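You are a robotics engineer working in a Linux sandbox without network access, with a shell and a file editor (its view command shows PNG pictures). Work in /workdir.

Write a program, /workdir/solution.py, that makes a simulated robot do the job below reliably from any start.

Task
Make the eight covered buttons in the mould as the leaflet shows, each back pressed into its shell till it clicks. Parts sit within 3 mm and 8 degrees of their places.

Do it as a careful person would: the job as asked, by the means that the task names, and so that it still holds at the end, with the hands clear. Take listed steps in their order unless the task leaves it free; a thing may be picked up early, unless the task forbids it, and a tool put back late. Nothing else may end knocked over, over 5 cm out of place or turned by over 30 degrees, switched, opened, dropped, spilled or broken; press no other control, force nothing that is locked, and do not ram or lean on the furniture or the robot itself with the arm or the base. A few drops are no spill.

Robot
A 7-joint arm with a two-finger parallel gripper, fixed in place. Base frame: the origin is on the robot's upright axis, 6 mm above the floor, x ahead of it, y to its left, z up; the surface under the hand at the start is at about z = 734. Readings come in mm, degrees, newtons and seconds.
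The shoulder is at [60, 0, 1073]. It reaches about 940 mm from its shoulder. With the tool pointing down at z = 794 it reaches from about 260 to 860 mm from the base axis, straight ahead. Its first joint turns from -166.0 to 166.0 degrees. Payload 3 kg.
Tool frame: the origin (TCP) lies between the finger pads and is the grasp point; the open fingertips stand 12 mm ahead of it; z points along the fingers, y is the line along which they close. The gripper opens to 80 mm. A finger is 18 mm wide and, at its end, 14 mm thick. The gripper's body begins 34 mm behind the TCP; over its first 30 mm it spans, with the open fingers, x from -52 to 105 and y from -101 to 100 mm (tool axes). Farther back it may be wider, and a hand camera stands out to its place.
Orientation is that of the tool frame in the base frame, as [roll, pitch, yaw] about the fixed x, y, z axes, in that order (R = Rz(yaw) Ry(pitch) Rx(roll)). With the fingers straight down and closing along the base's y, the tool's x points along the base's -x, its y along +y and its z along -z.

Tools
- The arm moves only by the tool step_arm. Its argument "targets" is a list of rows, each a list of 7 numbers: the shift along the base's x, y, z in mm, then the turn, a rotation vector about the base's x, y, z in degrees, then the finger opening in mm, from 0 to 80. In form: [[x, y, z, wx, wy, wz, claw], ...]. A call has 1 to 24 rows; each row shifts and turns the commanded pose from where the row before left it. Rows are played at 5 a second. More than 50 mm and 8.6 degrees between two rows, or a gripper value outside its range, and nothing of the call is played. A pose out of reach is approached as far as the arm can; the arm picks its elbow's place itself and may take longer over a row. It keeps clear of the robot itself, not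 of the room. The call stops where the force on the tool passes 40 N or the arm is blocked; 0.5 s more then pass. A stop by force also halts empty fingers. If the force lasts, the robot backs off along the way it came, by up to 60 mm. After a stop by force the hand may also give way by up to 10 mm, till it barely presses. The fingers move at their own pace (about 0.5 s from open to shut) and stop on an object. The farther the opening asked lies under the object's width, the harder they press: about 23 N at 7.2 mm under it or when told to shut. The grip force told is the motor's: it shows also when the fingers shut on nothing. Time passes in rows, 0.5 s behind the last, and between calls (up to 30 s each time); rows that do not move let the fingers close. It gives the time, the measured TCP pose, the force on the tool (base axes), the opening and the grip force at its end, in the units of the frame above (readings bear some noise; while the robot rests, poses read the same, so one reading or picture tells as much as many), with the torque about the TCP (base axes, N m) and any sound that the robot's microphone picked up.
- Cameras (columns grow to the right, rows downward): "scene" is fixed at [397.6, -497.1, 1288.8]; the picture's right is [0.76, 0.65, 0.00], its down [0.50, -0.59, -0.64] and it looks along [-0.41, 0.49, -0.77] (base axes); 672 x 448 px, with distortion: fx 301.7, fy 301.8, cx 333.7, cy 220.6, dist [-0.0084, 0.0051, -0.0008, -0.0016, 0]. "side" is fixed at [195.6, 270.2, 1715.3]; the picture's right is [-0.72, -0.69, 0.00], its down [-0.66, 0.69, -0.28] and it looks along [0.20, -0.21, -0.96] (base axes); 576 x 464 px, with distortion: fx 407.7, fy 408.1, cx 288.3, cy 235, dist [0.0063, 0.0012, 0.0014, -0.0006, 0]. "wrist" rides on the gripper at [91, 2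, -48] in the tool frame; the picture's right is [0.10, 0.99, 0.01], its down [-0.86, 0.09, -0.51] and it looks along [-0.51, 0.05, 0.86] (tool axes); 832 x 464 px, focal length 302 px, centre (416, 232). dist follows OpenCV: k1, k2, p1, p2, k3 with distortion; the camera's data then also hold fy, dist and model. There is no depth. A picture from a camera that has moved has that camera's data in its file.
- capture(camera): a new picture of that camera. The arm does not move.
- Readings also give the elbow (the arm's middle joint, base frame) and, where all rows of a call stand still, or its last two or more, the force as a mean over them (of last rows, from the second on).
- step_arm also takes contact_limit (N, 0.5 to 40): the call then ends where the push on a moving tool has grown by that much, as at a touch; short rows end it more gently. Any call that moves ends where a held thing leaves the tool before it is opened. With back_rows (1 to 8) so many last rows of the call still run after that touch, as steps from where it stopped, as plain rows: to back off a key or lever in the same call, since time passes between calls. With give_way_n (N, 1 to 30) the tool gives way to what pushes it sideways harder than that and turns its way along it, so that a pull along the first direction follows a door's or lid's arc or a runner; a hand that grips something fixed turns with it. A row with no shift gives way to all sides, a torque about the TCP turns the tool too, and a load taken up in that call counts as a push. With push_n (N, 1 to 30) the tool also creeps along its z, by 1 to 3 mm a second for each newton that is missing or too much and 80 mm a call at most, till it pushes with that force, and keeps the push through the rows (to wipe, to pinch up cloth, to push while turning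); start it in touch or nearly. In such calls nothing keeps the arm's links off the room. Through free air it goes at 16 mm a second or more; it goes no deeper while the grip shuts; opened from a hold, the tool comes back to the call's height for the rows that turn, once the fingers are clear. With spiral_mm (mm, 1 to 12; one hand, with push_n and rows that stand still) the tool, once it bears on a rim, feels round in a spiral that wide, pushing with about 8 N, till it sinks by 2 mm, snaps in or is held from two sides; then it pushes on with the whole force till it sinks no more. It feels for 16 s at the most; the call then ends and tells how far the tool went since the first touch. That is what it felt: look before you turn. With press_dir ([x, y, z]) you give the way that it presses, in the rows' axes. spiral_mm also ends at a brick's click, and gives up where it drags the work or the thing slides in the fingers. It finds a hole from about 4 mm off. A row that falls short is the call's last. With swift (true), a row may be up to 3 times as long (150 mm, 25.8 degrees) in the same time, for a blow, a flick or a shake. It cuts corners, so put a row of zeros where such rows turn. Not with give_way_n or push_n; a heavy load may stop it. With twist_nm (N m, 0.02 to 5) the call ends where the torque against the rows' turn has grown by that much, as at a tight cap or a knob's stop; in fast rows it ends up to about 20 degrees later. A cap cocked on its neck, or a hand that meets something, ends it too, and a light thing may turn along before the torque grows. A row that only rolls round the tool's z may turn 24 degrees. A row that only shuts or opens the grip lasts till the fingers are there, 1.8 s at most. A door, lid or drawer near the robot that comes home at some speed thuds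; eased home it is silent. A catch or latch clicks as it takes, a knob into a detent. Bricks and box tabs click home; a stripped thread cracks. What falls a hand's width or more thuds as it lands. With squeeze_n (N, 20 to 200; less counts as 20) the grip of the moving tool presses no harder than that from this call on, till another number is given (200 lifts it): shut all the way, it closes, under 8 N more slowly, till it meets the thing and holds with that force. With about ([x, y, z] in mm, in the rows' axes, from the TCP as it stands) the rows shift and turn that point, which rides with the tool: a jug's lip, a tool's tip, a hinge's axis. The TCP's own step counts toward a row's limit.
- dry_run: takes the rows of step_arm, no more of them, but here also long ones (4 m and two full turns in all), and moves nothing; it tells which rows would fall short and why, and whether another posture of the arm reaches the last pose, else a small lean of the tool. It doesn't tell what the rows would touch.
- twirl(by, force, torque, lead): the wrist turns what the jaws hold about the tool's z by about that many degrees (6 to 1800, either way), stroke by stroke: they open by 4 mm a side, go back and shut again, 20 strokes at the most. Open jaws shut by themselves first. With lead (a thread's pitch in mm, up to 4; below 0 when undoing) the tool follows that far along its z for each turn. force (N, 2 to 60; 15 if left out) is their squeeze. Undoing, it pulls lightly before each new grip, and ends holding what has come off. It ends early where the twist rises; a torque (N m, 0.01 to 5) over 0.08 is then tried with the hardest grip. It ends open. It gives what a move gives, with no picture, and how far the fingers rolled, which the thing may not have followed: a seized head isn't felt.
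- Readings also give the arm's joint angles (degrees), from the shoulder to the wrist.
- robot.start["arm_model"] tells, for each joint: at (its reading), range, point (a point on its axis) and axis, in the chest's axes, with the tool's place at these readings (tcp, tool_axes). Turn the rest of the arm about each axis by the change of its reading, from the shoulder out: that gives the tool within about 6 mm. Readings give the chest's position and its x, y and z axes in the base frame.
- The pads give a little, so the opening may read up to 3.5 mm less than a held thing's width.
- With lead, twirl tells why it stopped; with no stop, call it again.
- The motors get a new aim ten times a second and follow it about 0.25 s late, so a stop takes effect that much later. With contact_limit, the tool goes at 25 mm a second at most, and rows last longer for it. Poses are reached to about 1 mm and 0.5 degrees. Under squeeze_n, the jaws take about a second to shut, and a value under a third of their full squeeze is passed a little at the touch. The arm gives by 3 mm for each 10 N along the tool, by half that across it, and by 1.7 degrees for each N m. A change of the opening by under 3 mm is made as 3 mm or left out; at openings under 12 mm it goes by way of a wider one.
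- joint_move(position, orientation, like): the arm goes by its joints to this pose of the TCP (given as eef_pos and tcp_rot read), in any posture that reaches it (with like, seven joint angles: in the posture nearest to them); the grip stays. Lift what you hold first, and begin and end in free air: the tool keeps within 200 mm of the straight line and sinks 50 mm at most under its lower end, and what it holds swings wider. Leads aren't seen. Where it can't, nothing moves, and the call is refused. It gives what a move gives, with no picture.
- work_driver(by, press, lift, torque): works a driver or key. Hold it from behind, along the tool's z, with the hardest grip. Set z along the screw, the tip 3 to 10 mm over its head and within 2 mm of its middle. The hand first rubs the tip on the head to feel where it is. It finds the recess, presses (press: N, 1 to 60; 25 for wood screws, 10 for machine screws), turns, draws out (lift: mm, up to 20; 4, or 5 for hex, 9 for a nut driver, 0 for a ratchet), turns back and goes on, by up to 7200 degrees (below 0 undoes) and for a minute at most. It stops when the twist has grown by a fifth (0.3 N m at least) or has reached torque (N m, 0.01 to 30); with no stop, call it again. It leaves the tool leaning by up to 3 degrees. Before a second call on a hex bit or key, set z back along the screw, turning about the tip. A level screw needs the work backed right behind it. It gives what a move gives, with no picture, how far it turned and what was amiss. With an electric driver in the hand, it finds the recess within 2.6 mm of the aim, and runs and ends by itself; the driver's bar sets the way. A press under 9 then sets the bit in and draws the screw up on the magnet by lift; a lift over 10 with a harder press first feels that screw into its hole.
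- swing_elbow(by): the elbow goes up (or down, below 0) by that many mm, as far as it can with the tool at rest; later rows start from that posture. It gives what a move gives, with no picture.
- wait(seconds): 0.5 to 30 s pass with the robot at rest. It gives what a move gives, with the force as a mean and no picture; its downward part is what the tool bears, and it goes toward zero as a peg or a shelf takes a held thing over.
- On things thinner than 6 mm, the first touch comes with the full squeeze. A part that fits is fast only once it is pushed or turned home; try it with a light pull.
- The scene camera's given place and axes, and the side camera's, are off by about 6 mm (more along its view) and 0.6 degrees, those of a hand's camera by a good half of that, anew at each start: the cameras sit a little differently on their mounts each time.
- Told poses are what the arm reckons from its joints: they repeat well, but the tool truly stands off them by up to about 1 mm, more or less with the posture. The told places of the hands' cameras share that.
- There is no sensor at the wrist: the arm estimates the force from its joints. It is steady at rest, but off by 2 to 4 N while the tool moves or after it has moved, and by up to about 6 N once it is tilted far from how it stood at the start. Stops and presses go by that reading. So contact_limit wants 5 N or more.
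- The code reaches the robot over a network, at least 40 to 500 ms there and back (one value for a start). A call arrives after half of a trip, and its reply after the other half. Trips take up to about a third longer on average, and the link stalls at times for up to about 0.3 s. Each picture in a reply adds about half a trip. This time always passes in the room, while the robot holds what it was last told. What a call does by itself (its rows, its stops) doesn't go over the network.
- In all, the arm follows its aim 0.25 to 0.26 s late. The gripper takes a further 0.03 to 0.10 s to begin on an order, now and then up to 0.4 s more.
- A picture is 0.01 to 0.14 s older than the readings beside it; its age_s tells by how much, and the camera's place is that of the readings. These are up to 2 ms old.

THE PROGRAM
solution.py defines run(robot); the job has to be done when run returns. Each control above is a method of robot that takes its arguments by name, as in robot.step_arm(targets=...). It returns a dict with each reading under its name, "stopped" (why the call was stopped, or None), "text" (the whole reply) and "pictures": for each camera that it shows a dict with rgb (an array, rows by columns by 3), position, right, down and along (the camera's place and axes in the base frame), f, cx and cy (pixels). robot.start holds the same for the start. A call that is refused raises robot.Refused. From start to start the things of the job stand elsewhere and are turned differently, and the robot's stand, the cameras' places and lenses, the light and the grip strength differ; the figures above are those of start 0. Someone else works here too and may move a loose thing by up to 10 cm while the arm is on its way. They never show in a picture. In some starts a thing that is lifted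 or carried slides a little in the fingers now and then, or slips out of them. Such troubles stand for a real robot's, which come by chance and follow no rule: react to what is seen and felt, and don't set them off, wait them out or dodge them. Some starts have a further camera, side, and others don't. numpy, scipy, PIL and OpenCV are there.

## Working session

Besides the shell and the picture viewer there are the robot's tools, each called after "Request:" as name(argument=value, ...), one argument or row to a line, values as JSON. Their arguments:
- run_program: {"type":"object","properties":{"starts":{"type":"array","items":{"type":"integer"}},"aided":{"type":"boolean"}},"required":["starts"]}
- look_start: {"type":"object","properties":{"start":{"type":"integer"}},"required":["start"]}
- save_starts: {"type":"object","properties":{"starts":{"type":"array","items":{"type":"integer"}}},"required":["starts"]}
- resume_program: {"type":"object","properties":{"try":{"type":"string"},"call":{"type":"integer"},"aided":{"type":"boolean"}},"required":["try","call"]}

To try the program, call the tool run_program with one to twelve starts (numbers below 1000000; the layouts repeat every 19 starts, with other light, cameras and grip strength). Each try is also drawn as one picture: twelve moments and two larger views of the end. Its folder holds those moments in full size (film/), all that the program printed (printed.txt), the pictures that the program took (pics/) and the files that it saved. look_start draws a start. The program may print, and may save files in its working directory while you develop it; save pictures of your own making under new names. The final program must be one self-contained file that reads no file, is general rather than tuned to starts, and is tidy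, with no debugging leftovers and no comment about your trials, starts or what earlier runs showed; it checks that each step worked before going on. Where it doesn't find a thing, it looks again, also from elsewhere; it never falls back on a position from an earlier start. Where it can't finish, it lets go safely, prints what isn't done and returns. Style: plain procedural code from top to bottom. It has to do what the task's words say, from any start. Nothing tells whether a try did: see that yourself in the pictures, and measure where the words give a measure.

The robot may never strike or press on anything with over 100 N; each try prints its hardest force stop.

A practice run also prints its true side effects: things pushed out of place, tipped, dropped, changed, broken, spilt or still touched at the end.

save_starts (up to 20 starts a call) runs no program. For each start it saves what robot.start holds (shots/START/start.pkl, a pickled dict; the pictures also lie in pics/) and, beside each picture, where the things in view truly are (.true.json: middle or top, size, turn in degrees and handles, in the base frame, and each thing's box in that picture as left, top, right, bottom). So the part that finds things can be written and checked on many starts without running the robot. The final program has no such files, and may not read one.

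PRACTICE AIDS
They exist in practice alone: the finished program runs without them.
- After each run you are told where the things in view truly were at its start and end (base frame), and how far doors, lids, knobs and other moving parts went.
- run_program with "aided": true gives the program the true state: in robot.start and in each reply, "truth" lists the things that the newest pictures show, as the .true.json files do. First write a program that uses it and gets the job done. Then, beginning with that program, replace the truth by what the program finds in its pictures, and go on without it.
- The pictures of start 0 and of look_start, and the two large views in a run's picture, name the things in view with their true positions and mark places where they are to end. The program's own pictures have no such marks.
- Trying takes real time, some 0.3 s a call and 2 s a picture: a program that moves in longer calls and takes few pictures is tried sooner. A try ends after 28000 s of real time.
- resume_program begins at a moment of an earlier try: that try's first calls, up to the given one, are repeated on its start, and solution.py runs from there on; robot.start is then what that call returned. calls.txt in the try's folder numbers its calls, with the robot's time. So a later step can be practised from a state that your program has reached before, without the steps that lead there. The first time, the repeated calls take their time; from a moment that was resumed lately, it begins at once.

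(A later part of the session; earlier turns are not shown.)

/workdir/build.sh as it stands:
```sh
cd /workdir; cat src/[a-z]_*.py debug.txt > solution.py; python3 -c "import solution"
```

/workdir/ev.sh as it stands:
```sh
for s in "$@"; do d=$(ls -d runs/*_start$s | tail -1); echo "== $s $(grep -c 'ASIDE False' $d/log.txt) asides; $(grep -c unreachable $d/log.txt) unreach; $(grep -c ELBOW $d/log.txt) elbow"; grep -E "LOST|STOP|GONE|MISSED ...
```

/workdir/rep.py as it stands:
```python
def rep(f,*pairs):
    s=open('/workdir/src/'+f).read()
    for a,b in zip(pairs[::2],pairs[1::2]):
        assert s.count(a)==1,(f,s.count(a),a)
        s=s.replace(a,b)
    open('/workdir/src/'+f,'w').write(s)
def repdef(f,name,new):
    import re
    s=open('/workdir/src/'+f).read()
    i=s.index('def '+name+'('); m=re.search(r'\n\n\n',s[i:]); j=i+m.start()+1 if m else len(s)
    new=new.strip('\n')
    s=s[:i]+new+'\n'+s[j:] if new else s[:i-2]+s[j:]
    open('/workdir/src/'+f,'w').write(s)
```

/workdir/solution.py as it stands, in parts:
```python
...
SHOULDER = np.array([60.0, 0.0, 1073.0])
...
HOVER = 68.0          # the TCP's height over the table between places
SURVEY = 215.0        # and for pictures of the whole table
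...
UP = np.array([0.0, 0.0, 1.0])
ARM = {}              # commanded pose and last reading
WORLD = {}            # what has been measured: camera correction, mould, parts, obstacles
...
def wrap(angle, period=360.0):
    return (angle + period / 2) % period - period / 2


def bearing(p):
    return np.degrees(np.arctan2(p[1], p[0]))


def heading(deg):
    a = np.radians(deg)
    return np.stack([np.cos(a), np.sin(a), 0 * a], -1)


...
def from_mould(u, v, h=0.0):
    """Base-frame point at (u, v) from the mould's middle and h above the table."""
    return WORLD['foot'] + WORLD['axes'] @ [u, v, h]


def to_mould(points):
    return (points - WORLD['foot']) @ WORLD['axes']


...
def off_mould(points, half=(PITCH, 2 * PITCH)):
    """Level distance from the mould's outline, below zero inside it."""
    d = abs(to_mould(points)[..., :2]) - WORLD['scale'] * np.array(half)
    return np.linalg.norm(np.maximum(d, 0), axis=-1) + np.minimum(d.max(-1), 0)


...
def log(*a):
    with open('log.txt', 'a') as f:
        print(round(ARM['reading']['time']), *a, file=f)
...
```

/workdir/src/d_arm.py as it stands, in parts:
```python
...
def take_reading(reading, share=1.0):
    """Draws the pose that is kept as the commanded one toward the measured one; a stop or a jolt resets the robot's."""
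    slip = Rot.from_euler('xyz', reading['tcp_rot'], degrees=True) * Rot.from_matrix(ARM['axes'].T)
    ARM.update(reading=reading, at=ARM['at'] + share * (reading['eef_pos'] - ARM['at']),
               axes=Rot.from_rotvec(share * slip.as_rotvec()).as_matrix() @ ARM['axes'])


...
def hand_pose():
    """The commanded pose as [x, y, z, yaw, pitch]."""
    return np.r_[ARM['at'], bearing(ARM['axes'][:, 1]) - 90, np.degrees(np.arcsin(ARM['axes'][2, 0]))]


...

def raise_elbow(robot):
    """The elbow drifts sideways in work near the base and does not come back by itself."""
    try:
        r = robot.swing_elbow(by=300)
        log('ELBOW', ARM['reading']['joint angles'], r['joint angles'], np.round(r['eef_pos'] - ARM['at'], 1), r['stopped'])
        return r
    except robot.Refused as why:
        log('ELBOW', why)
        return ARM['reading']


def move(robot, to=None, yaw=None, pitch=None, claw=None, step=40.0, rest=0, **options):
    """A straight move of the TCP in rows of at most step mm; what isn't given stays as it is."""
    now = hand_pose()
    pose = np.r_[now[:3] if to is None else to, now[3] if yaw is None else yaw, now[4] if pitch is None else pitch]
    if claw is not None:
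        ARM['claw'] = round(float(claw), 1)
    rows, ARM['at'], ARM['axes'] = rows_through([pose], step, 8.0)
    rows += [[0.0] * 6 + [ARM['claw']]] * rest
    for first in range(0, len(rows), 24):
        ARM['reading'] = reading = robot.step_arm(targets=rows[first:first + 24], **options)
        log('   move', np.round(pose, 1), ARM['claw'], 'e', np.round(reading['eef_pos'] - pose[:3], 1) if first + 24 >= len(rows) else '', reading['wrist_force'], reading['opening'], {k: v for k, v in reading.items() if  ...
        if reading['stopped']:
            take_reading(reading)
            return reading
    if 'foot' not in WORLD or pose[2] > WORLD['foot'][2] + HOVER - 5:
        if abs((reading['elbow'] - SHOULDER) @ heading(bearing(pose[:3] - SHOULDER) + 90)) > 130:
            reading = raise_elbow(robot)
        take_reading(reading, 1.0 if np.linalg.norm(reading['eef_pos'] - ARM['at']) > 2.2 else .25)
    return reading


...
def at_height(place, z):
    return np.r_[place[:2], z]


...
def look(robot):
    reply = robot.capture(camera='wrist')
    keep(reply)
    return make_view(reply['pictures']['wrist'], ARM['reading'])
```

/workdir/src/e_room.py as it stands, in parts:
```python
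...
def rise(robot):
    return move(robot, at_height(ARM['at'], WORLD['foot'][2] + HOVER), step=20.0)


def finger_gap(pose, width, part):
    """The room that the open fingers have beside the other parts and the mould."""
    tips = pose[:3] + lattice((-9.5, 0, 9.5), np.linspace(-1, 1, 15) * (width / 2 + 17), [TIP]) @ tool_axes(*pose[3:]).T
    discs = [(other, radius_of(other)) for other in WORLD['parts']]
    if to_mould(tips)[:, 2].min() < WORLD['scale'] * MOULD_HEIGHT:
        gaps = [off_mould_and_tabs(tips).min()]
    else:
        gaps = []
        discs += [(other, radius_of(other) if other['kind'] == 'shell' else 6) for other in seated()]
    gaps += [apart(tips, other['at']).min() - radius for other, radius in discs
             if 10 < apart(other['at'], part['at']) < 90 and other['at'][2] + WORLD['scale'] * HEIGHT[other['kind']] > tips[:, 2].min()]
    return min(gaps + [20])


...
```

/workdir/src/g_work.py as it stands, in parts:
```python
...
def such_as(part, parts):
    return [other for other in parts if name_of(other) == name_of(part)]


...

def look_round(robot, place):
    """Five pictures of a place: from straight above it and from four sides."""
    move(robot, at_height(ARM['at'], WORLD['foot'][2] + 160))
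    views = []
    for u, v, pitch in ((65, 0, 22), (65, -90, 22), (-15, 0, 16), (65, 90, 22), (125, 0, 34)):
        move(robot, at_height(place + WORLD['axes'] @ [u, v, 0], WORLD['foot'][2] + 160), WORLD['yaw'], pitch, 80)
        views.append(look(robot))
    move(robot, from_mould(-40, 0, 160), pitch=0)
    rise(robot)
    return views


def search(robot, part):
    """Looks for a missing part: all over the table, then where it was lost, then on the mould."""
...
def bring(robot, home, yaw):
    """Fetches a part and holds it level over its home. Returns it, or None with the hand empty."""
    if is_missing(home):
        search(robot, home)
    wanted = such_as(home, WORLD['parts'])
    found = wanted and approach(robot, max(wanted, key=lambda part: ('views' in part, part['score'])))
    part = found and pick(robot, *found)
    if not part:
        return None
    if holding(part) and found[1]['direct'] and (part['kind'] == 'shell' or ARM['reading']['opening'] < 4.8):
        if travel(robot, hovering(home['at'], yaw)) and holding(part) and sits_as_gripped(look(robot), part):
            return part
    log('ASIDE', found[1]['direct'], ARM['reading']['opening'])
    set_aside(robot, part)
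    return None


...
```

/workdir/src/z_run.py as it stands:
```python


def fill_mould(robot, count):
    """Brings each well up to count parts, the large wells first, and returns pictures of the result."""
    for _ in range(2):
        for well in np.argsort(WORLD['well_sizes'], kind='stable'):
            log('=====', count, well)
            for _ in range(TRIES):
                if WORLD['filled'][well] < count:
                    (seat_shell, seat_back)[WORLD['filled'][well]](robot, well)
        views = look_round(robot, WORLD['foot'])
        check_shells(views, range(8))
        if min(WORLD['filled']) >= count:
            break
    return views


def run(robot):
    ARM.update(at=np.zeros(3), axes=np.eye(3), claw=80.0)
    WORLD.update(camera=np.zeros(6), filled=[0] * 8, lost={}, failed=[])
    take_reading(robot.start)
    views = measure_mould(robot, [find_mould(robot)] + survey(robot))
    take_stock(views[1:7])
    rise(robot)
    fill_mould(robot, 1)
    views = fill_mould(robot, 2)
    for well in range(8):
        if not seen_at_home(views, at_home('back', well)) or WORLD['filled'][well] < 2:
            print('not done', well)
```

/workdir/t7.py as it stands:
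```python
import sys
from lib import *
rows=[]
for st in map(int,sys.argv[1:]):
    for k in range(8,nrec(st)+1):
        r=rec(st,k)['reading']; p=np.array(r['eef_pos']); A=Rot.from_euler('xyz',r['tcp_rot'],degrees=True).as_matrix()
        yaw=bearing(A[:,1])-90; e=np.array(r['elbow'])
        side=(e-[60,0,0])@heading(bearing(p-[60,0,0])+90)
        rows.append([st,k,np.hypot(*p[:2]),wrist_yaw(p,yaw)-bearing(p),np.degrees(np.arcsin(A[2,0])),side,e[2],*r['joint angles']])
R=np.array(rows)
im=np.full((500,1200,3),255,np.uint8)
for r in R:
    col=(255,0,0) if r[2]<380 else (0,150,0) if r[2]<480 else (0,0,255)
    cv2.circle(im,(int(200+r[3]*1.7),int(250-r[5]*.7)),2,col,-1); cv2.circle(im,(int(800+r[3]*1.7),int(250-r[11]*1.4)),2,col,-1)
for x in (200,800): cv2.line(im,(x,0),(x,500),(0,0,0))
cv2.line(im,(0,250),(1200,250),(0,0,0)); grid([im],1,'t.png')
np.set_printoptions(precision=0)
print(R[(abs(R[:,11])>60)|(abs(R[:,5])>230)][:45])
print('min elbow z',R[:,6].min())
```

Request:
run_program(
  starts=[110,120,122,116],
  aided=true,
)

```text
start 110: the program ran to its end; ended at 565 s after 431 calls; force stops 0; side effects: none; picture: runs/014_start110/film.png
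truly, at the start (base frame, mm): large button shell middle [566.0, 162.0, 751.0], turned -73.0 degrees; medium button shell middle [325.0, -159.0, 751.0], turned 148.0 degrees; large button shell middle [426.0, -168.0, 751.0], turned -88.0 degrees; small button shell middle [411.0, 277.0, 751.0], turned -116.0 degrees; medium button shell middle [413.0, 173.0, 751.0], turned 41.0 degrees; small button shell middle [360.0, -98.0, 751.0], turned -85.0 degrees; medium button shell middle [552.0, -252.0, 751.0], turned 101.0 degrees; large button shell middle [324.0, -284.0, 751.0], turned -117.0 degrees; large button back middle [591.0, 275.0, 753.0], turned 165.0 degrees; medium button back middle [624.0, -204.0, 753.0], turned -134.0 degrees; large button back middle [315.0, -46.0, 753.0], turned -169.0 degrees; small button back middle [514.0, 159.0, 753.0], turned -98.0 degrees; medium button back middle [356.0, 222.0, 753.0], turned -117.0 degrees; small button back middle [518.0, 228.0, 753.0], turned 61.0 degrees; medium button back middle [336.0, 8.0, 753.0], turned 151.0 degrees; large button back middle [316.0, 276.0, 753.0], turned -134.0 degrees
truly, at the end (base frame, mm): large button shell middle [493.0, -44.0, 766.0], turned -32.0 degrees; medium button shell middle [501.0, 16.0, 766.0], turned 147.0 degrees; large button shell middle [509.0, 75.0, 766.0], turned -98.0 degrees; small button shell middle [441.0, 24.0, 766.0], turned -150.0 degrees; medium button shell middle [449.0, 84.0, 766.0], turned 8.0 degrees; small button shell middle [485.0, -104.0, 766.0], turned -53.0 degrees; medium button shell middle [433.0, -36.0, 766.0], turned 134.0 degrees; large button shell middle [425.0, -96.0, 766.0], turned -94.0 degrees; large button back middle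 [509.0, 75.0, 775.0], turned -97.0 degrees; medium button back middle [501.0, 16.0, 775.0], turned -97.0 degrees; large button back middle [493.0, -44.0, 775.0], turned -97.0 degrees; small button back middle [441.0, 24.0, 775.0], turned -97.0 degrees; medium button back middle [433.0, -36.0, 775.0], turned -97.0 degrees; small button back middle [485.0, -104.0, 775.0], turned 83.0 degrees; medium button back middle [449.0, 84.0, 775.0], turned -97.0 degrees; large button back middle [425.0, -96.0, 775.0], turned 83.0 degrees

start 120: the program ran to its end; ended at 697 s after 406 calls; force stops 0; side effects: none; picture: runs/014_start120/film.png
truly, at the start (base frame, mm): large button shell middle [311.0, 191.0, 742.0], turned 40.0 degrees; medium button shell middle [531.0, 269.0, 742.0], turned -57.0 degrees; large button shell middle [625.0, 202.0, 742.0], turned -94.0 degrees; small button shell middle [327.0, -157.0, 742.0], turned -102.0 degrees; medium button shell middle [398.0, 212.0, 742.0], turned -53.0 degrees; small button shell middle [272.0, 333.0, 742.0], turned -92.0 degrees; medium button shell middle [445.0, 304.0, 742.0], turned -108.0 degrees; large button shell middle [496.0, -131.0, 742.0], turned -54.0 degrees; large button back middle [374.0, 305.0, 743.0], turned -165.0 degrees; medium button back middle [411.0, -36.0, 743.0], turned -127.0 degrees; large button back middle [290.0, -82.0, 743.0], turned 103.0 degrees; small button back middle [588.0, 351.0, 743.0], turned 53.0 degrees; medium button back middle [357.0, 166.0, 743.0], turned 116.0 degrees; small button back middle [310.0, -192.0, 743.0], turned 39.0 degrees; medium button back middle [505.0, -217.0, 743.0], turned 174.0 degrees; large button back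 middle [587.0, -30.0, 743.0], turned 157.0 degrees
truly, at the end (base frame, mm): large button shell middle [507.0, 187.0, 755.0], turned -84.0 degrees; medium button shell middle [443.0, 79.0, 755.0], turned -87.0 degrees; large button shell middle [438.0, 23.0, 755.0], turned -54.0 degrees; small button shell middle [494.0, 19.0, 755.0], turned -102.0 degrees; medium button shell middle [503.0, 131.0, 755.0], turned -17.0 degrees; small button shell middle [447.0, 135.0, 755.0], turned 172.0 degrees; medium button shell middle [451.0, 191.0, 755.0], turned -158.0 degrees; large button shell middle [498.0, 75.0, 755.0], turned -33.0 degrees; large button back middle [498.0, 75.0, 764.0], turned 86.0 degrees; medium button back middle [443.0, 79.0, 764.0], turned -94.0 degrees; large button back middle [438.0, 23.0, 764.0], turned -94.0 degrees; medium button back middle [451.0, 191.0, 764.0], turned 85.0 degrees; small button back middle [447.0, 135.0, 764.0], turned -94.0 degrees; medium button back middle [503.0, 131.0, 764.0], turned -94.0 degrees; large button back middle [507.0, 187.0, 764.0], turned -94.0 degrees; leaflet middle [788.0, 139.0, 869.0], turned -91.0 degrees

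start 122: the program ran to its end; ended at 578 s after 447 calls; force stops 0; side effects: none; picture: runs/014_start122/film.png
truly, at the start (base frame, mm): large button shell middle [448.0, 309.0, 749.0], turned -66.0 degrees; medium button shell middle [518.0, 265.0, 749.0], turned -104.0 degrees; large button shell middle [372.0, 322.0, 749.0], turned -107.0 degrees; small button shell middle [289.0, 226.0, 749.0], turned -102.0 degrees; medium button shell middle [503.0, 314.0, 749.0], turned -130.0 degrees; small button shell middle [330.0, 217.0, 749.0], turned 121.0 degrees; medium button shell middle [281.0, 325.0, 749.0], turned -85.0 degrees; large button shell middle [573.0, 321.0, 749.0], turned 7.0 degrees; large button back middle [359.0, -17.0, 751.0], turned 3.0 degrees; medium button back middle [301.0, -114.0, 751.0], turned -61.0 degrees; large button back middle [245.0, 363.0, 751.0], turned -172.0 degrees; small button back middle [263.0, -24.0, 751.0], turned 158.0 degrees; medium button back middle [552.0, -32.0, 751.0], turned 21.0 degrees; small button back middle [471.0, -57.0, 751.0], turned 16.0 degrees; medium button back middle [516.0, -204.0, 751.0], turned -140.0 degrees; large button back middle [345.0, -156.0, 751.0], turned -8.0 degrees
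truly, at the end (base frame, mm): large button shell middle [455.0, 208.0, 762.0], turned -71.0 degrees; medium button shell middle [411.0, 94.0, 762.0], turned -28.0 degrees; large button shell middle [466.0, 99.0, 762.0], turned -133.0 degrees; small button shell middle [471.0, 45.0, 762.0], turned 144.0 degrees; medium button shell middle [400.0, 202.0, 762.0], turned -107.0 degrees; small button shell middle [406.0, 148.0, 762.0], turned 43.0 degrees; medium button shell middle [460.0, 154.0, 762.0], turned 160.0 degrees; large button shell middle [416.0, 41.0, 762.0], turned 58.0 degrees; large button back middle [466.0, 99.0, 771.0], turned 96.0 degrees; medium button back middle [411.0, 94.0, 771.0], turned 96.0 degrees; large button back middle [455.0, 208.0, 771.0], turned 96.0 degrees; small button back middle [406.0, 148.0, 771.0], turned -84.0 degrees; medium button back middle [400.0, 202.0, 771.0], turned 96.0 degrees; small button back middle [471.0, 45.0, 771.0], turned 96.0 degrees; medium button back middle [460.0, 154.0, 771.0], turned 96.0 degrees; large button back middle [416.0, 41.0, 771.0], turned 96.0 degrees

start 116: the program ran to its end; ended at 687 s after 471 calls; force stops 0; side effects: none; picture: runs/014_start116/film.png
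truly, at the start (base frame, mm): large button shell middle [429.0, -124.0, 751.0], turned -122.0 degrees; medium button shell middle [307.0, -538.0, 751.0], turned -100.0 degrees; large button shell middle [538.0, -59.0, 751.0], turned -116.0 degrees; small button shell middle [304.0, -107.0, 751.0], turned -168.0 degrees; medium button shell middle [545.0, -261.0, 751.0], turned -107.0 degrees; small button shell middle [601.0, -67.0, 751.0], turned 44.0 degrees; medium button shell middle [695.0, -104.0, 751.0], turned -161.0 degrees; large button shell middle [586.0, -220.0, 751.0], turned -84.0 degrees; large button back middle [392.0, 15.0, 753.0], turned -107.0 degrees; medium button back middle [419.0, -461.0, 753.0], turned -34.0 degrees; large button back middle [221.0, -341.0, 753.0], turned 54.0 degrees; small button back middle [266.0, -517.0, 753.0], turned -127.0 degrees; medium button back middle [186.0, -386.0, 753.0], turned 56.0 degrees; small button back middle [125.0, -448.0, 753.0], turned -58.0 degrees; medium button back middle [301.0, -165.0, 753.0], turned -161.0 degrees; large button back middle [283.0, -429.0, 753.0], turned -80.0 degrees
truly, at the end (base frame, mm): large button shell middle [480.0, -249.0, 764.0], turned -146.0 degrees; medium button shell middle [446.0, -291.0, 764.0], turned -84.0 degrees; large button shell middle [412.0, -334.0, 764.0], turned -150.0 degrees; small button shell middle [404.0, -258.0, 764.0], turned 96.0 degrees; medium button shell middle [437.0, -216.0, 764.0], turned -66.0 degrees; small button shell middle [378.0, -376.0, 764.0], turned 10.0 degrees; medium button shell middle [370.0, -300.0, 764.0], turned 131.0 degrees; large button shell middle [336.0, -342.0, 764.0], turned -66.0 degrees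; large button back middle [336.0, -342.0, 772.0], turned -128.0 degrees; medium button back middle [446.0, -291.0, 772.0], turned 52.0 degrees; large button back middle [412.0, -334.0, 772.0], turned 52.0 degrees; small button back middle [378.0, -376.0, 772.0], turned 51.0 degrees; medium button back middle [370.0, -300.0, 772.0], turned 52.0 degrees; small button back middle [404.0, -258.0, 772.0], turned 52.0 degrees; medium button back middle [437.0, -216.0, 772.0], turned -128.0 degrees; large button back middle [480.0, -249.0, 772.0], turned 52.0 degrees
```

```bash
cd /workdir && sh ev.sh 110 120 122 116; grep -h ELBOW runs/014*/log.txt | cut -c1-200 | head; python3 t7.py 110 120 122 116; tail -8 runs/014_start120/log.txt | cut -c1-130; grep -h "in well" runs/014_start122/log.txt | tail -16 | cut -c1-130
```

```text
== 110 3 asides; 0 unreach; 1 elbow
== 120 2 asides; 0 unreach; 1 elbow
== 122 4 asides; 0 unreach; 1 elbow
== 116 4 asides; 3 unreach; 0 elbow
551 ELBOW [-115.5, -36.2, 108.6, 123.4, 34.3, 73.1, -21.2] [-142.0, -17.1, 138.3, 125.2, 13.3, 64.9, -5.6] [ 0.3 -0.2  0.6] None
236 ELBOW [-4.5, 34.3, 46.9, 131.4, -29.9, 34.3, -103.1] [22.6, 24.4, 22.5, 133.0, -1.6, 30.0, -122.9] [ 0.4 -0.   0.6] None
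312 ELBOW [-14.7, 34.6, 66.7, 148.3, -65.3, 35.4, -76.0] [42.2, 11.4, 18.0, 153.7, -13.3, 15.9, -111.4] [ 0.2 -0.1  0.4] None
[]
min elbow z 1268.0
697 in well large back [ 0.15 -0.3   0.  ] 0.79 0.4589503944968385 True [0.95 0.98 0.91 0.02]
697 in well medium back [ 0.3  -0.45  0.  ] 0.83 0.4589503944968385 True [0.88 0.97 0.95 0.  ]
697 in well small back [-0.15 -0.6   0.  ] 0.79 -1.5410496055031615 True [0.88 0.93 0.98 0.  ]
697 in well medium back [ 0.  -0.6  0. ] 0.84 -1.5410496055031615 True [0.96 0.93 0.98 0.  ]
697 in well small back [ 0.45 -0.15  0.  ] 0.68 -1.5410496055031615 True [0.86 0.98 0.87 0.  ]
697 in well large back [ 0.  -0.6  0. ] 0.83 0.4589503944968385 True [0.96 0.98 0.94 0.  ]
697 in well medium back [ 0.15 -0.45  0.  ] 0.84 0.4589503944968385 True [0.97 0.97 0.98 0.  ]
697 in well large back [-0.15 -0.6   0.  ] 0.81 0.4589503944968385 True [0.96 0.97 1.   0.  ]
225 in well large shell [0.15 0.45 0.  ] 0.75 0.0 True [6.3  0.32 0.13 0.  ]
225 in well medium shell [0.45 0.   0.  ] 0.71 0.0 True [6.66 0.97 0.12 0.  ]
225 in well small shell [0.9  0.15 0.  ] 0.73 0.0 True [3.92 0.29 0.23 0.  ]
225 in well medium shell [0.75 0.45 0.  ] 0.71 0.0 True [5.81 0.92 0.16 0.  ]
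225 in well small shell [0.3  0.15 0.  ] 0.73 0.0 True [4.8  0.23 0.15 0.  ]
225 in well large shell [0.6 0.3 0. ] 0.71 0.0 True [6.07 0.34 0.15 0.  ]
225 in well medium shell [ 0.15 -0.15  0.  ] 0.71 0.0 True [6.73 0.94 0.15 0.  ]
225 in well large shell [ 0.3 -0.3  0. ] 0.72 0.0 True [5.25 0.37 0.19 0.  ]
578 in well large back [0.15 0.6  0.  ] 0.78 2.3629327120280976 True [0.94 0.99 0.91 0.  ]
578 in well medium back [-0.15  0.3   0.  ] 0.78 2.3629327120280976 True [0.87 0.98 0.94 0.  ]
578 in well small back [ 0.15 -0.3   0.  ] 0.79 0.3629327120280976 True [0.8  0.97 1.02 0.  ]
578 in well medium back [-0.15 -0.75  0.  ] 0.79 -1.6370672879719024 True [0.93 0.97 1.05 0.  ]
578 in well small back [0.45 0.15 0.  ] 0.69 2.3629327120280976 True [0.9  0.99 0.85 0.  ]
578 in well large back [0.6 0.  0. ] 0.82 -1.6370672879719024 True [0.97 0.99 0.95 0.01]
578 in well medium back [0.3 0.  0. ] 0.79 -1.6370672879719024 True [0.92 0.98 0.99 0.  ]
578 in well large back [0.15 0.15 0.  ] 0.79 2.3629327120280976 True [0.97 0.98 1.03 0.02]
```

View /workdir/runs/014_start120/film.png

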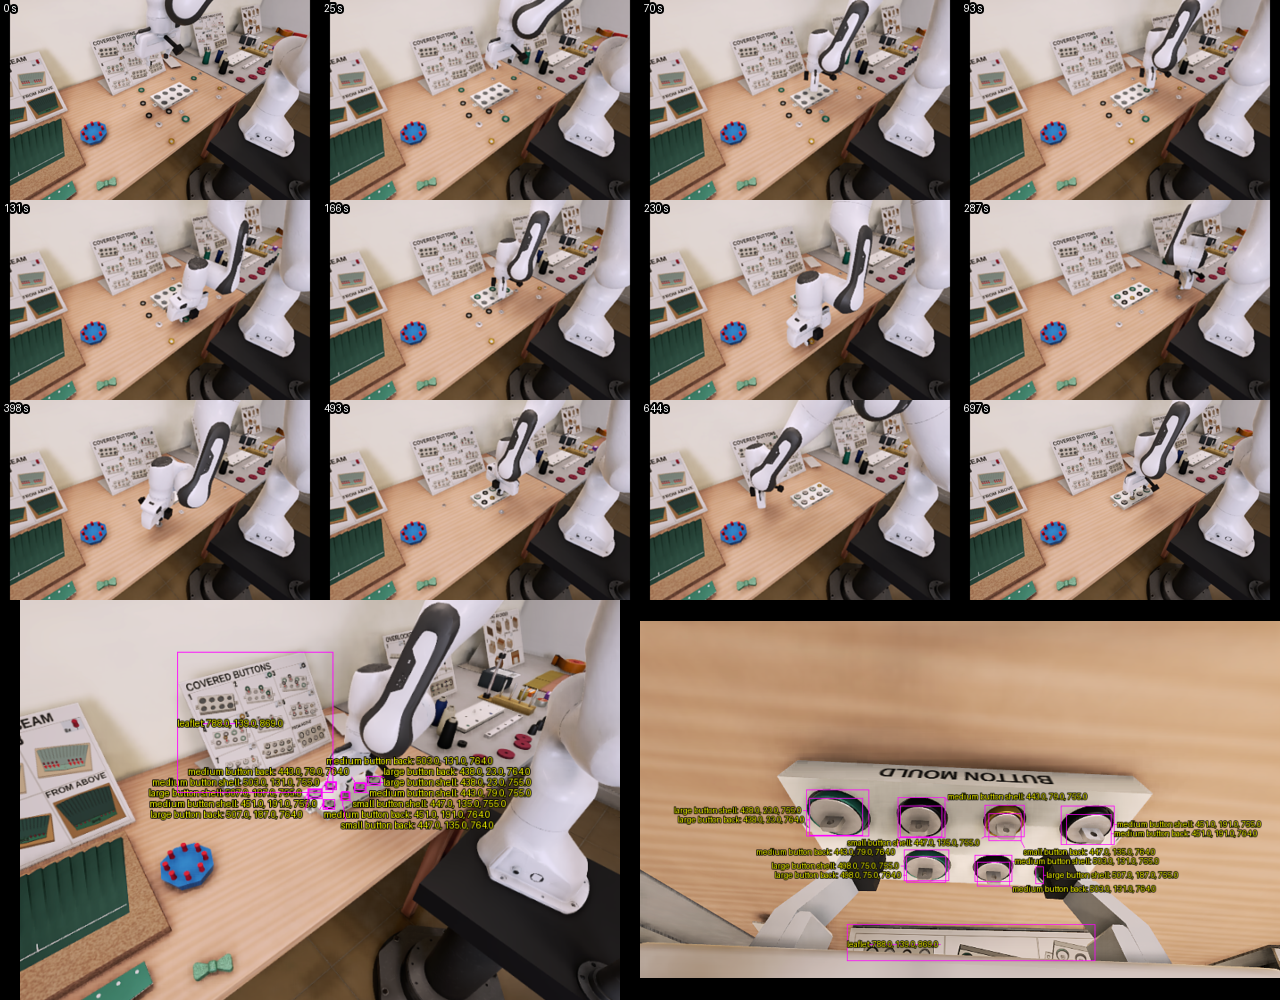

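```bash
cd /workdir && python3 - <<'E'
from rep import *
repdef('d_arm.py','raise_elbow','')
rep('d_arm.py',"""        if abs((reading['elbow'] - SHOULDER) @ heading(bearing(pose[:3] - SHOULDER) + 90)) > 130:
            reading = raise_elbow(robot)
""","")
rep('e_room.py',"def finger_gap(",'''def straighten_arm(robot):
    """Work near the base can leave the arm twisted and short of range; this undoes that, high above the table."""
    joints = ARM['reading']['joint angles']
    if abs(joints[2]) < 70 and abs(joints[4]) < 60:
        return
    place = from_mould(0, 0, SURVEY)
    move(robot, at_height(ARM['at'], place[2]))
    move(robot, place, WORLD['yaw'], -8)
    try:
        take_reading(robot.joint_move(position=place.tolist(), orientation=[180, 0, wrap(WORLD['yaw'] + 180)],
                                      like=[bearing(place - SHOULDER), 10, 0, 140, 0, 40, 0]))
        log('ELBOW', joints, ARM['reading']['joint angles'], hand_pose(), place, ARM['reading']['stopped'])
    except robot.Refused as reason:
        print('The arm keeps its posture:', reason)
    move(robot, from_mould(0, 0, HOVER), WORLD['yaw'], 0)


def finger_gap(''')
repdef('g_work.py','look_round','''
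def look_round(robot, place):
    """Four pictures of a place, from above it and from three sides; the hand stays short of the leaflet."""
    move(robot, at_height(ARM['at'], WORLD['foot'][2] + 160))
    u, v, _ = np.clip(to_mould(place), (-120, -170, 0), (10, 170, 0))
    views = []
    for du, dv, pitch in ((65, 0, 22), (65, -90, 22), (-25, 0, 16), (65, 90, 22)):
        move(robot, from_mould(u + du, v + dv, 160), WORLD['yaw'], pitch, 80)
        views.append(look(robot))
    move(robot, from_mould(-40, 0, 160), pitch=0)
    rise(robot)
    return views
''')
rep('g_work.py',"""    wanted = such_as(home, WORLD['parts'])
""","""    straighten_arm(robot)
    wanted = such_as(home, WORLD['parts'])
""")
rep('z_run.py',"""    for well in range(8):
        if not seen""","""    move(robot, from_mould(20, 0, SURVEY), pitch=8)
    for well in range(8):
        if not seen""")
E
cat > inject.txt <<'E'


_travel, _pick, _bring = travel, pick, bring
INJ = dict(held=False, n=0, last=None)
def pick(robot, part, grasp):
    part = _pick(robot, part, grasp)
    INJ['held'] = bool(part)
    return part
def travel(robot, goal, claw=None):
    rng = INJ.setdefault('rng', np.random.default_rng(int(WORLD['foot'][0] * 100)))
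    held, INJ['held'] = INJ['held'], False
    if held and off_mould(goal[:3]) < 0 and INJ['last'] != sum(WORLD['filled']) and rng.random() < .6:
        INJ['last'] = sum(WORLD['filled'])
        spot = goal + np.r_[rng.uniform(0, 50) * heading(rng.uniform(0, 360)), 0, 0]
        way = heading(rng.uniform(0, 360)) * rng.uniform(0, 15)
        _travel(robot, spot - np.r_[way, 0, 0])
        was = ARM['claw']
        move(robot, spot[:3] + way, claw=ARM['reading']['opening'] + 6, step=8)
        move(robot, ARM['at'] + 0 * UP, claw=was)
        log('INJECTED')
        return False
    return _travel(robot, goal, claw)
E
sh build.sh; cat inject.txt >> solution.py
```

```text
(no output)
```

Request:
run_program(
  starts=[126,127,128,129],
  aided=true,
)

```text
start 126: the program ran to its end; ended at 4128 s after 2079 calls; force stops 0; side effects: none; picture: runs/015_start126/film.png
truly, at the start (base frame, mm): large button shell middle [425.0, 75.0, 754.0], turned -120.0 degrees; medium button shell middle [660.0, -32.0, 754.0], turned -142.0 degrees; large button shell middle [550.0, -96.0, 754.0], turned -87.0 degrees; small button shell middle [489.0, 17.0, 754.0], turned -127.0 degrees; medium button shell middle [206.0, -453.0, 754.0], turned -115.0 degrees; small button shell middle [205.0, -334.0, 754.0], turned 34.0 degrees; medium button shell middle [328.0, -404.0, 754.0], turned -151.0 degrees; large button shell middle [437.0, -443.0, 754.0], turned -93.0 degrees; large button back middle [242.0, -294.0, 756.0], turned -126.0 degrees; medium button back middle [365.0, -1.0, 756.0], turned -93.0 degrees; large button back middle [621.0, -124.0, 756.0], turned 116.0 degrees; small button back middle [137.0, -344.0, 756.0], turned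 -3.0 degrees; medium button back middle [608.0, 27.0, 756.0], turned -67.0 degrees; small button back middle [323.0, -545.0, 756.0], turned -105.0 degrees; medium button back middle [437.0, -75.0, 756.0], turned -139.0 degrees; large button back middle [496.0, -349.0, 756.0], turned -63.0 degrees
truly, at the end (base frame, mm): large button shell middle [501.0, -170.0, 769.0], turned 68.0 degrees; medium button shell middle [382.0, -245.0, 769.0], turned 71.0 degrees; large button shell middle [436.0, -278.0, 769.0], turned -72.0 degrees; small button shell middle [404.0, -331.0, 769.0], turned 126.0 degrees; medium button shell middle [469.0, -222.0, 769.0], turned -52.0 degrees; small button shell middle [415.0, -191.0, 769.0], turned -151.0 degrees; medium button shell middle [447.0, -137.0, 769.0], turned -132.0 degrees; large button shell middle [350.0, -299.0, 769.0], turned -64.0 degrees; large button back middle [350.0, -299.0, 779.0], turned -121.0 degrees; medium button back middle [382.0, -245.0, 779.0], turned -119.0 degrees; large button back middle [501.0, -170.0, 779.0], turned -121.0 degrees; small button back middle [415.0, -191.0, 779.0], turned -121.0 degrees; medium button back middle [447.0, -137.0, 779.0], turned -121.0 degrees; small button back middle [458.0, -343.0, 755.0], turned 67.0 degrees; medium button back middle [469.0, -222.0, 779.0], turned 27.0 degrees; large button back middle [436.0, -278.0, 779.0], turned 59.0 degrees
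not done 4

start 127: the program ran to its end; ended at 3038 s after 1732 calls; force stops 0; side effects: none; picture: runs/015_start127/film.png
truly, at the start (base frame, mm): large button shell middle [584.0, 4.0, 754.0], turned -120.0 degrees; medium button shell middle [645.0, 48.0, 754.0], turned -132.0 degrees; large button shell middle [511.0, 28.0, 754.0], turned -106.0 degrees; small button shell middle [602.0, 131.0, 754.0], turned -100.0 degrees; medium button shell middle [459.0, 1.0, 754.0], turned -102.0 degrees; small button shell middle [405.0, -419.0, 754.0], turned -122.0 degrees; medium button shell middle [654.0, -118.0, 754.0], turned -162.0 degrees; large button shell middle [686.0, 72.0, 754.0], turned -132.0 degrees; large button back middle [289.0, -350.0, 755.0], turned 71.0 degrees; medium button back middle [447.0, -475.0, 755.0], turned 140.0 degrees; large button back middle [235.0, -237.0, 755.0], turned -75.0 degrees; small button back middle [408.0, -118.0, 755.0], turned 149.0 degrees; medium button back middle [507.0, 117.0, 755.0], turned 103.0 degrees; small button back middle [309.0, -239.0, 755.0], turned -164.0 degrees; medium button back middle [347.0, -368.0, 755.0], turned 92.0 degrees; large button back middle [442.0, -369.0, 755.0], turned -147.0 degrees
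truly, at the end (base frame, mm): large button shell middle [425.0, -227.0, 767.0], turned -153.0 degrees; medium button shell middle [514.0, -92.0, 767.0], turned -142.0 degrees; large button shell middle [500.0, -211.0, 767.0], turned -144.0 degrees; small button shell middle [470.0, -256.0, 767.0], turned -85.0 degrees; medium button shell middle [529.0, -166.0, 767.0], turned 175.0 degrees; small button shell middle [399.0, -115.0, 754.0], turned -84.0 degrees; medium button shell middle [478.0, 4.0, 754.0], turned -56.0 degrees; large button shell middle [559.0, -121.0, 767.0], turned -138.0 degrees; large button back middle [500.0, -211.0, 775.0], turned -124.0 degrees; medium button back middle [486.0, -70.0, 755.0], turned -124.0 degrees; large button back middle [425.0, -227.0, 775.0], turned -123.0 degrees; small button back middle [470.0, -256.0, 775.0], turned -123.0 degrees; medium button back middle [478.0, 4.0, 762.0], turned 117.0 degrees; small button back middle [399.0, -115.0, 762.0], turned -122.0 degrees; medium button back middle [416.0, -292.0, 755.0], turned -15.0 degrees; large button back middle [559.0, -121.0, 775.0], turned -122.0 degrees
not done 1
not done 2
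not done 3
not done 6

start 128: the program ran to its end; ended at 3307 s after 1893 calls; force stops 0; side effects: none; picture: runs/015_start128/film.png
truly, at the start (base frame, mm): large button shell middle [217.0, 366.0, 753.0], turned -74.0 degrees; medium button shell middle [191.0, 464.0, 753.0], turned -46.0 degrees; large button shell middle [251.0, 604.0, 753.0], turned -80.0 degrees; small button shell middle [360.0, 647.0, 753.0], turned -31.0 degrees; medium button shell middle [415.0, 524.0, 753.0], turned -25.0 degrees; small button shell middle [675.0, 164.0, 753.0], turned 2.0 degrees; medium button shell middle [360.0, 492.0, 753.0], turned -55.0 degrees; large button shell middle [244.0, 433.0, 753.0], turned -62.0 degrees; large button back middle [161.0, 394.0, 754.0], turned -117.0 degrees; medium button back middle [467.0, 156.0, 754.0], turned -20.0 degrees; large button back middle [359.0, 58.0, 754.0], turned 158.0 degrees; small button back middle [320.0, 225.0, 754.0], turned -17.0 degrees; medium button back middle [496.0, 40.0, 754.0], turned 40.0 degrees; small button back middle [544.0, 165.0, 754.0], turned 98.0 degrees; medium button back middle [648.0, 242.0, 754.0], turned -93.0 degrees; large button back middle [399.0, 119.0, 754.0], turned -141.0 degrees
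truly, at the end (base frame, mm): large button shell middle [443.0, 242.0, 766.0], turned -104.0 degrees; medium button shell middle [357.0, 386.0, 766.0], turned -156.0 degrees; large button shell middle [462.0, 319.0, 766.0], turned 155.0 degrees; small button shell middle [386.0, 339.0, 766.0], turned 62.0 degrees; medium button shell middle [343.0, 246.0, 753.0], turned 1.0 degrees; small button shell middle [491.0, 272.0, 766.0], turned -47.0 degrees; medium button shell middle [433.0, 367.0, 766.0], turned -85.0 degrees; large button shell middle [404.0, 416.0, 766.0], turned -104.0 degrees; large button back middle [462.0, 319.0, 775.0], turned 122.0 degrees; medium button back middle [343.0, 246.0, 761.0], turned 123.0 degrees; large button back middle [492.0, 357.0, 754.0], turned -57.0 degrees; small button back middle [381.0, 313.0, 774.0], turned -59.0 degrees; medium button back middle [357.0, 386.0, 775.0], turned 121.0 degrees; small button back middle [491.0, 272.0, 775.0], turned 122.0 degrees; medium button back middle [433.0, 367.0, 775.0], turned -59.0 degrees; large button back middle [443.0, 242.0, 775.0], turned 121.0 degrees
not done 1
not done 2
not done 7

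start 129: the program ran to its end; ended at 3098 s after 1601 calls; force stops 7, the hardest at 112 N; side effects: none; picture: runs/015_start129/film.png
truly, at the start (base frame, mm): large button shell middle [566.0, 162.0, 751.0], turned -73.0 degrees; medium button shell middle [325.0, -159.0, 751.0], turned 148.0 degrees; large button shell middle [426.0, -168.0, 751.0], turned -88.0 degrees; small button shell middle [411.0, 277.0, 751.0], turned -116.0 degrees; medium button shell middle [413.0, 173.0, 751.0], turned 41.0 degrees; small button shell middle [360.0, -98.0, 751.0], turned -85.0 degrees; medium button shell middle [552.0, -252.0, 751.0], turned 101.0 degrees; large button shell middle [324.0, -284.0, 751.0], turned -117.0 degrees; large button back middle [591.0, 275.0, 753.0], turned 165.0 degrees; medium button back middle [624.0, -204.0, 753.0], turned -134.0 degrees; large button back middle [315.0, -46.0, 753.0], turned -169.0 degrees; small button back middle [514.0, 159.0, 753.0], turned -98.0 degrees; medium button back middle [356.0, 222.0, 753.0], turned -117.0 degrees; small button back middle [518.0, 228.0, 753.0], turned 61.0 degrees; medium button back middle [336.0, 8.0, 753.0], turned 151.0 degrees; large button back middle [316.0, 276.0, 753.0], turned -134.0 degrees
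truly, at the end (base frame, mm): large button shell middle [425.0, -96.0, 766.0], turned -36.0 degrees; medium button shell middle [449.0, 83.0, 766.0], turned 143.0 degrees; large button shell middle [508.0, 75.0, 766.0], turned -74.0 degrees; small button shell middle [441.0, 24.0, 766.0], turned -178.0 degrees; medium button shell middle [501.0, 16.0, 766.0], turned -89.0 degrees; small button shell middle [485.0, -104.0, 766.0], turned -68.0 degrees; medium button shell middle [433.0, -35.0, 766.0], turned 119.0 degrees; large button shell middle [492.0, -44.0, 766.0], turned 15.0 degrees; large button back middle [508.0, 75.0, 775.0], turned -97.0 degrees; medium button back middle [518.0, 125.0, 753.0], turned -73.0 degrees; large button back middle [492.0, -44.0, 775.0], turned -98.0 degrees; small button back middle [485.0, -104.0, 775.0], turned -97.0 degrees; medium button back middle [501.0, 16.0, 775.0], turned -97.0 degrees; small button back middle [441.0, 24.0, 775.0], turned 83.0 degrees; medium button back middle [433.0, -35.0, 775.0], turned -97.0 degrees; large button back middle [425.0, -96.0, 775.0], turned -98.0 degrees
not done 3
```

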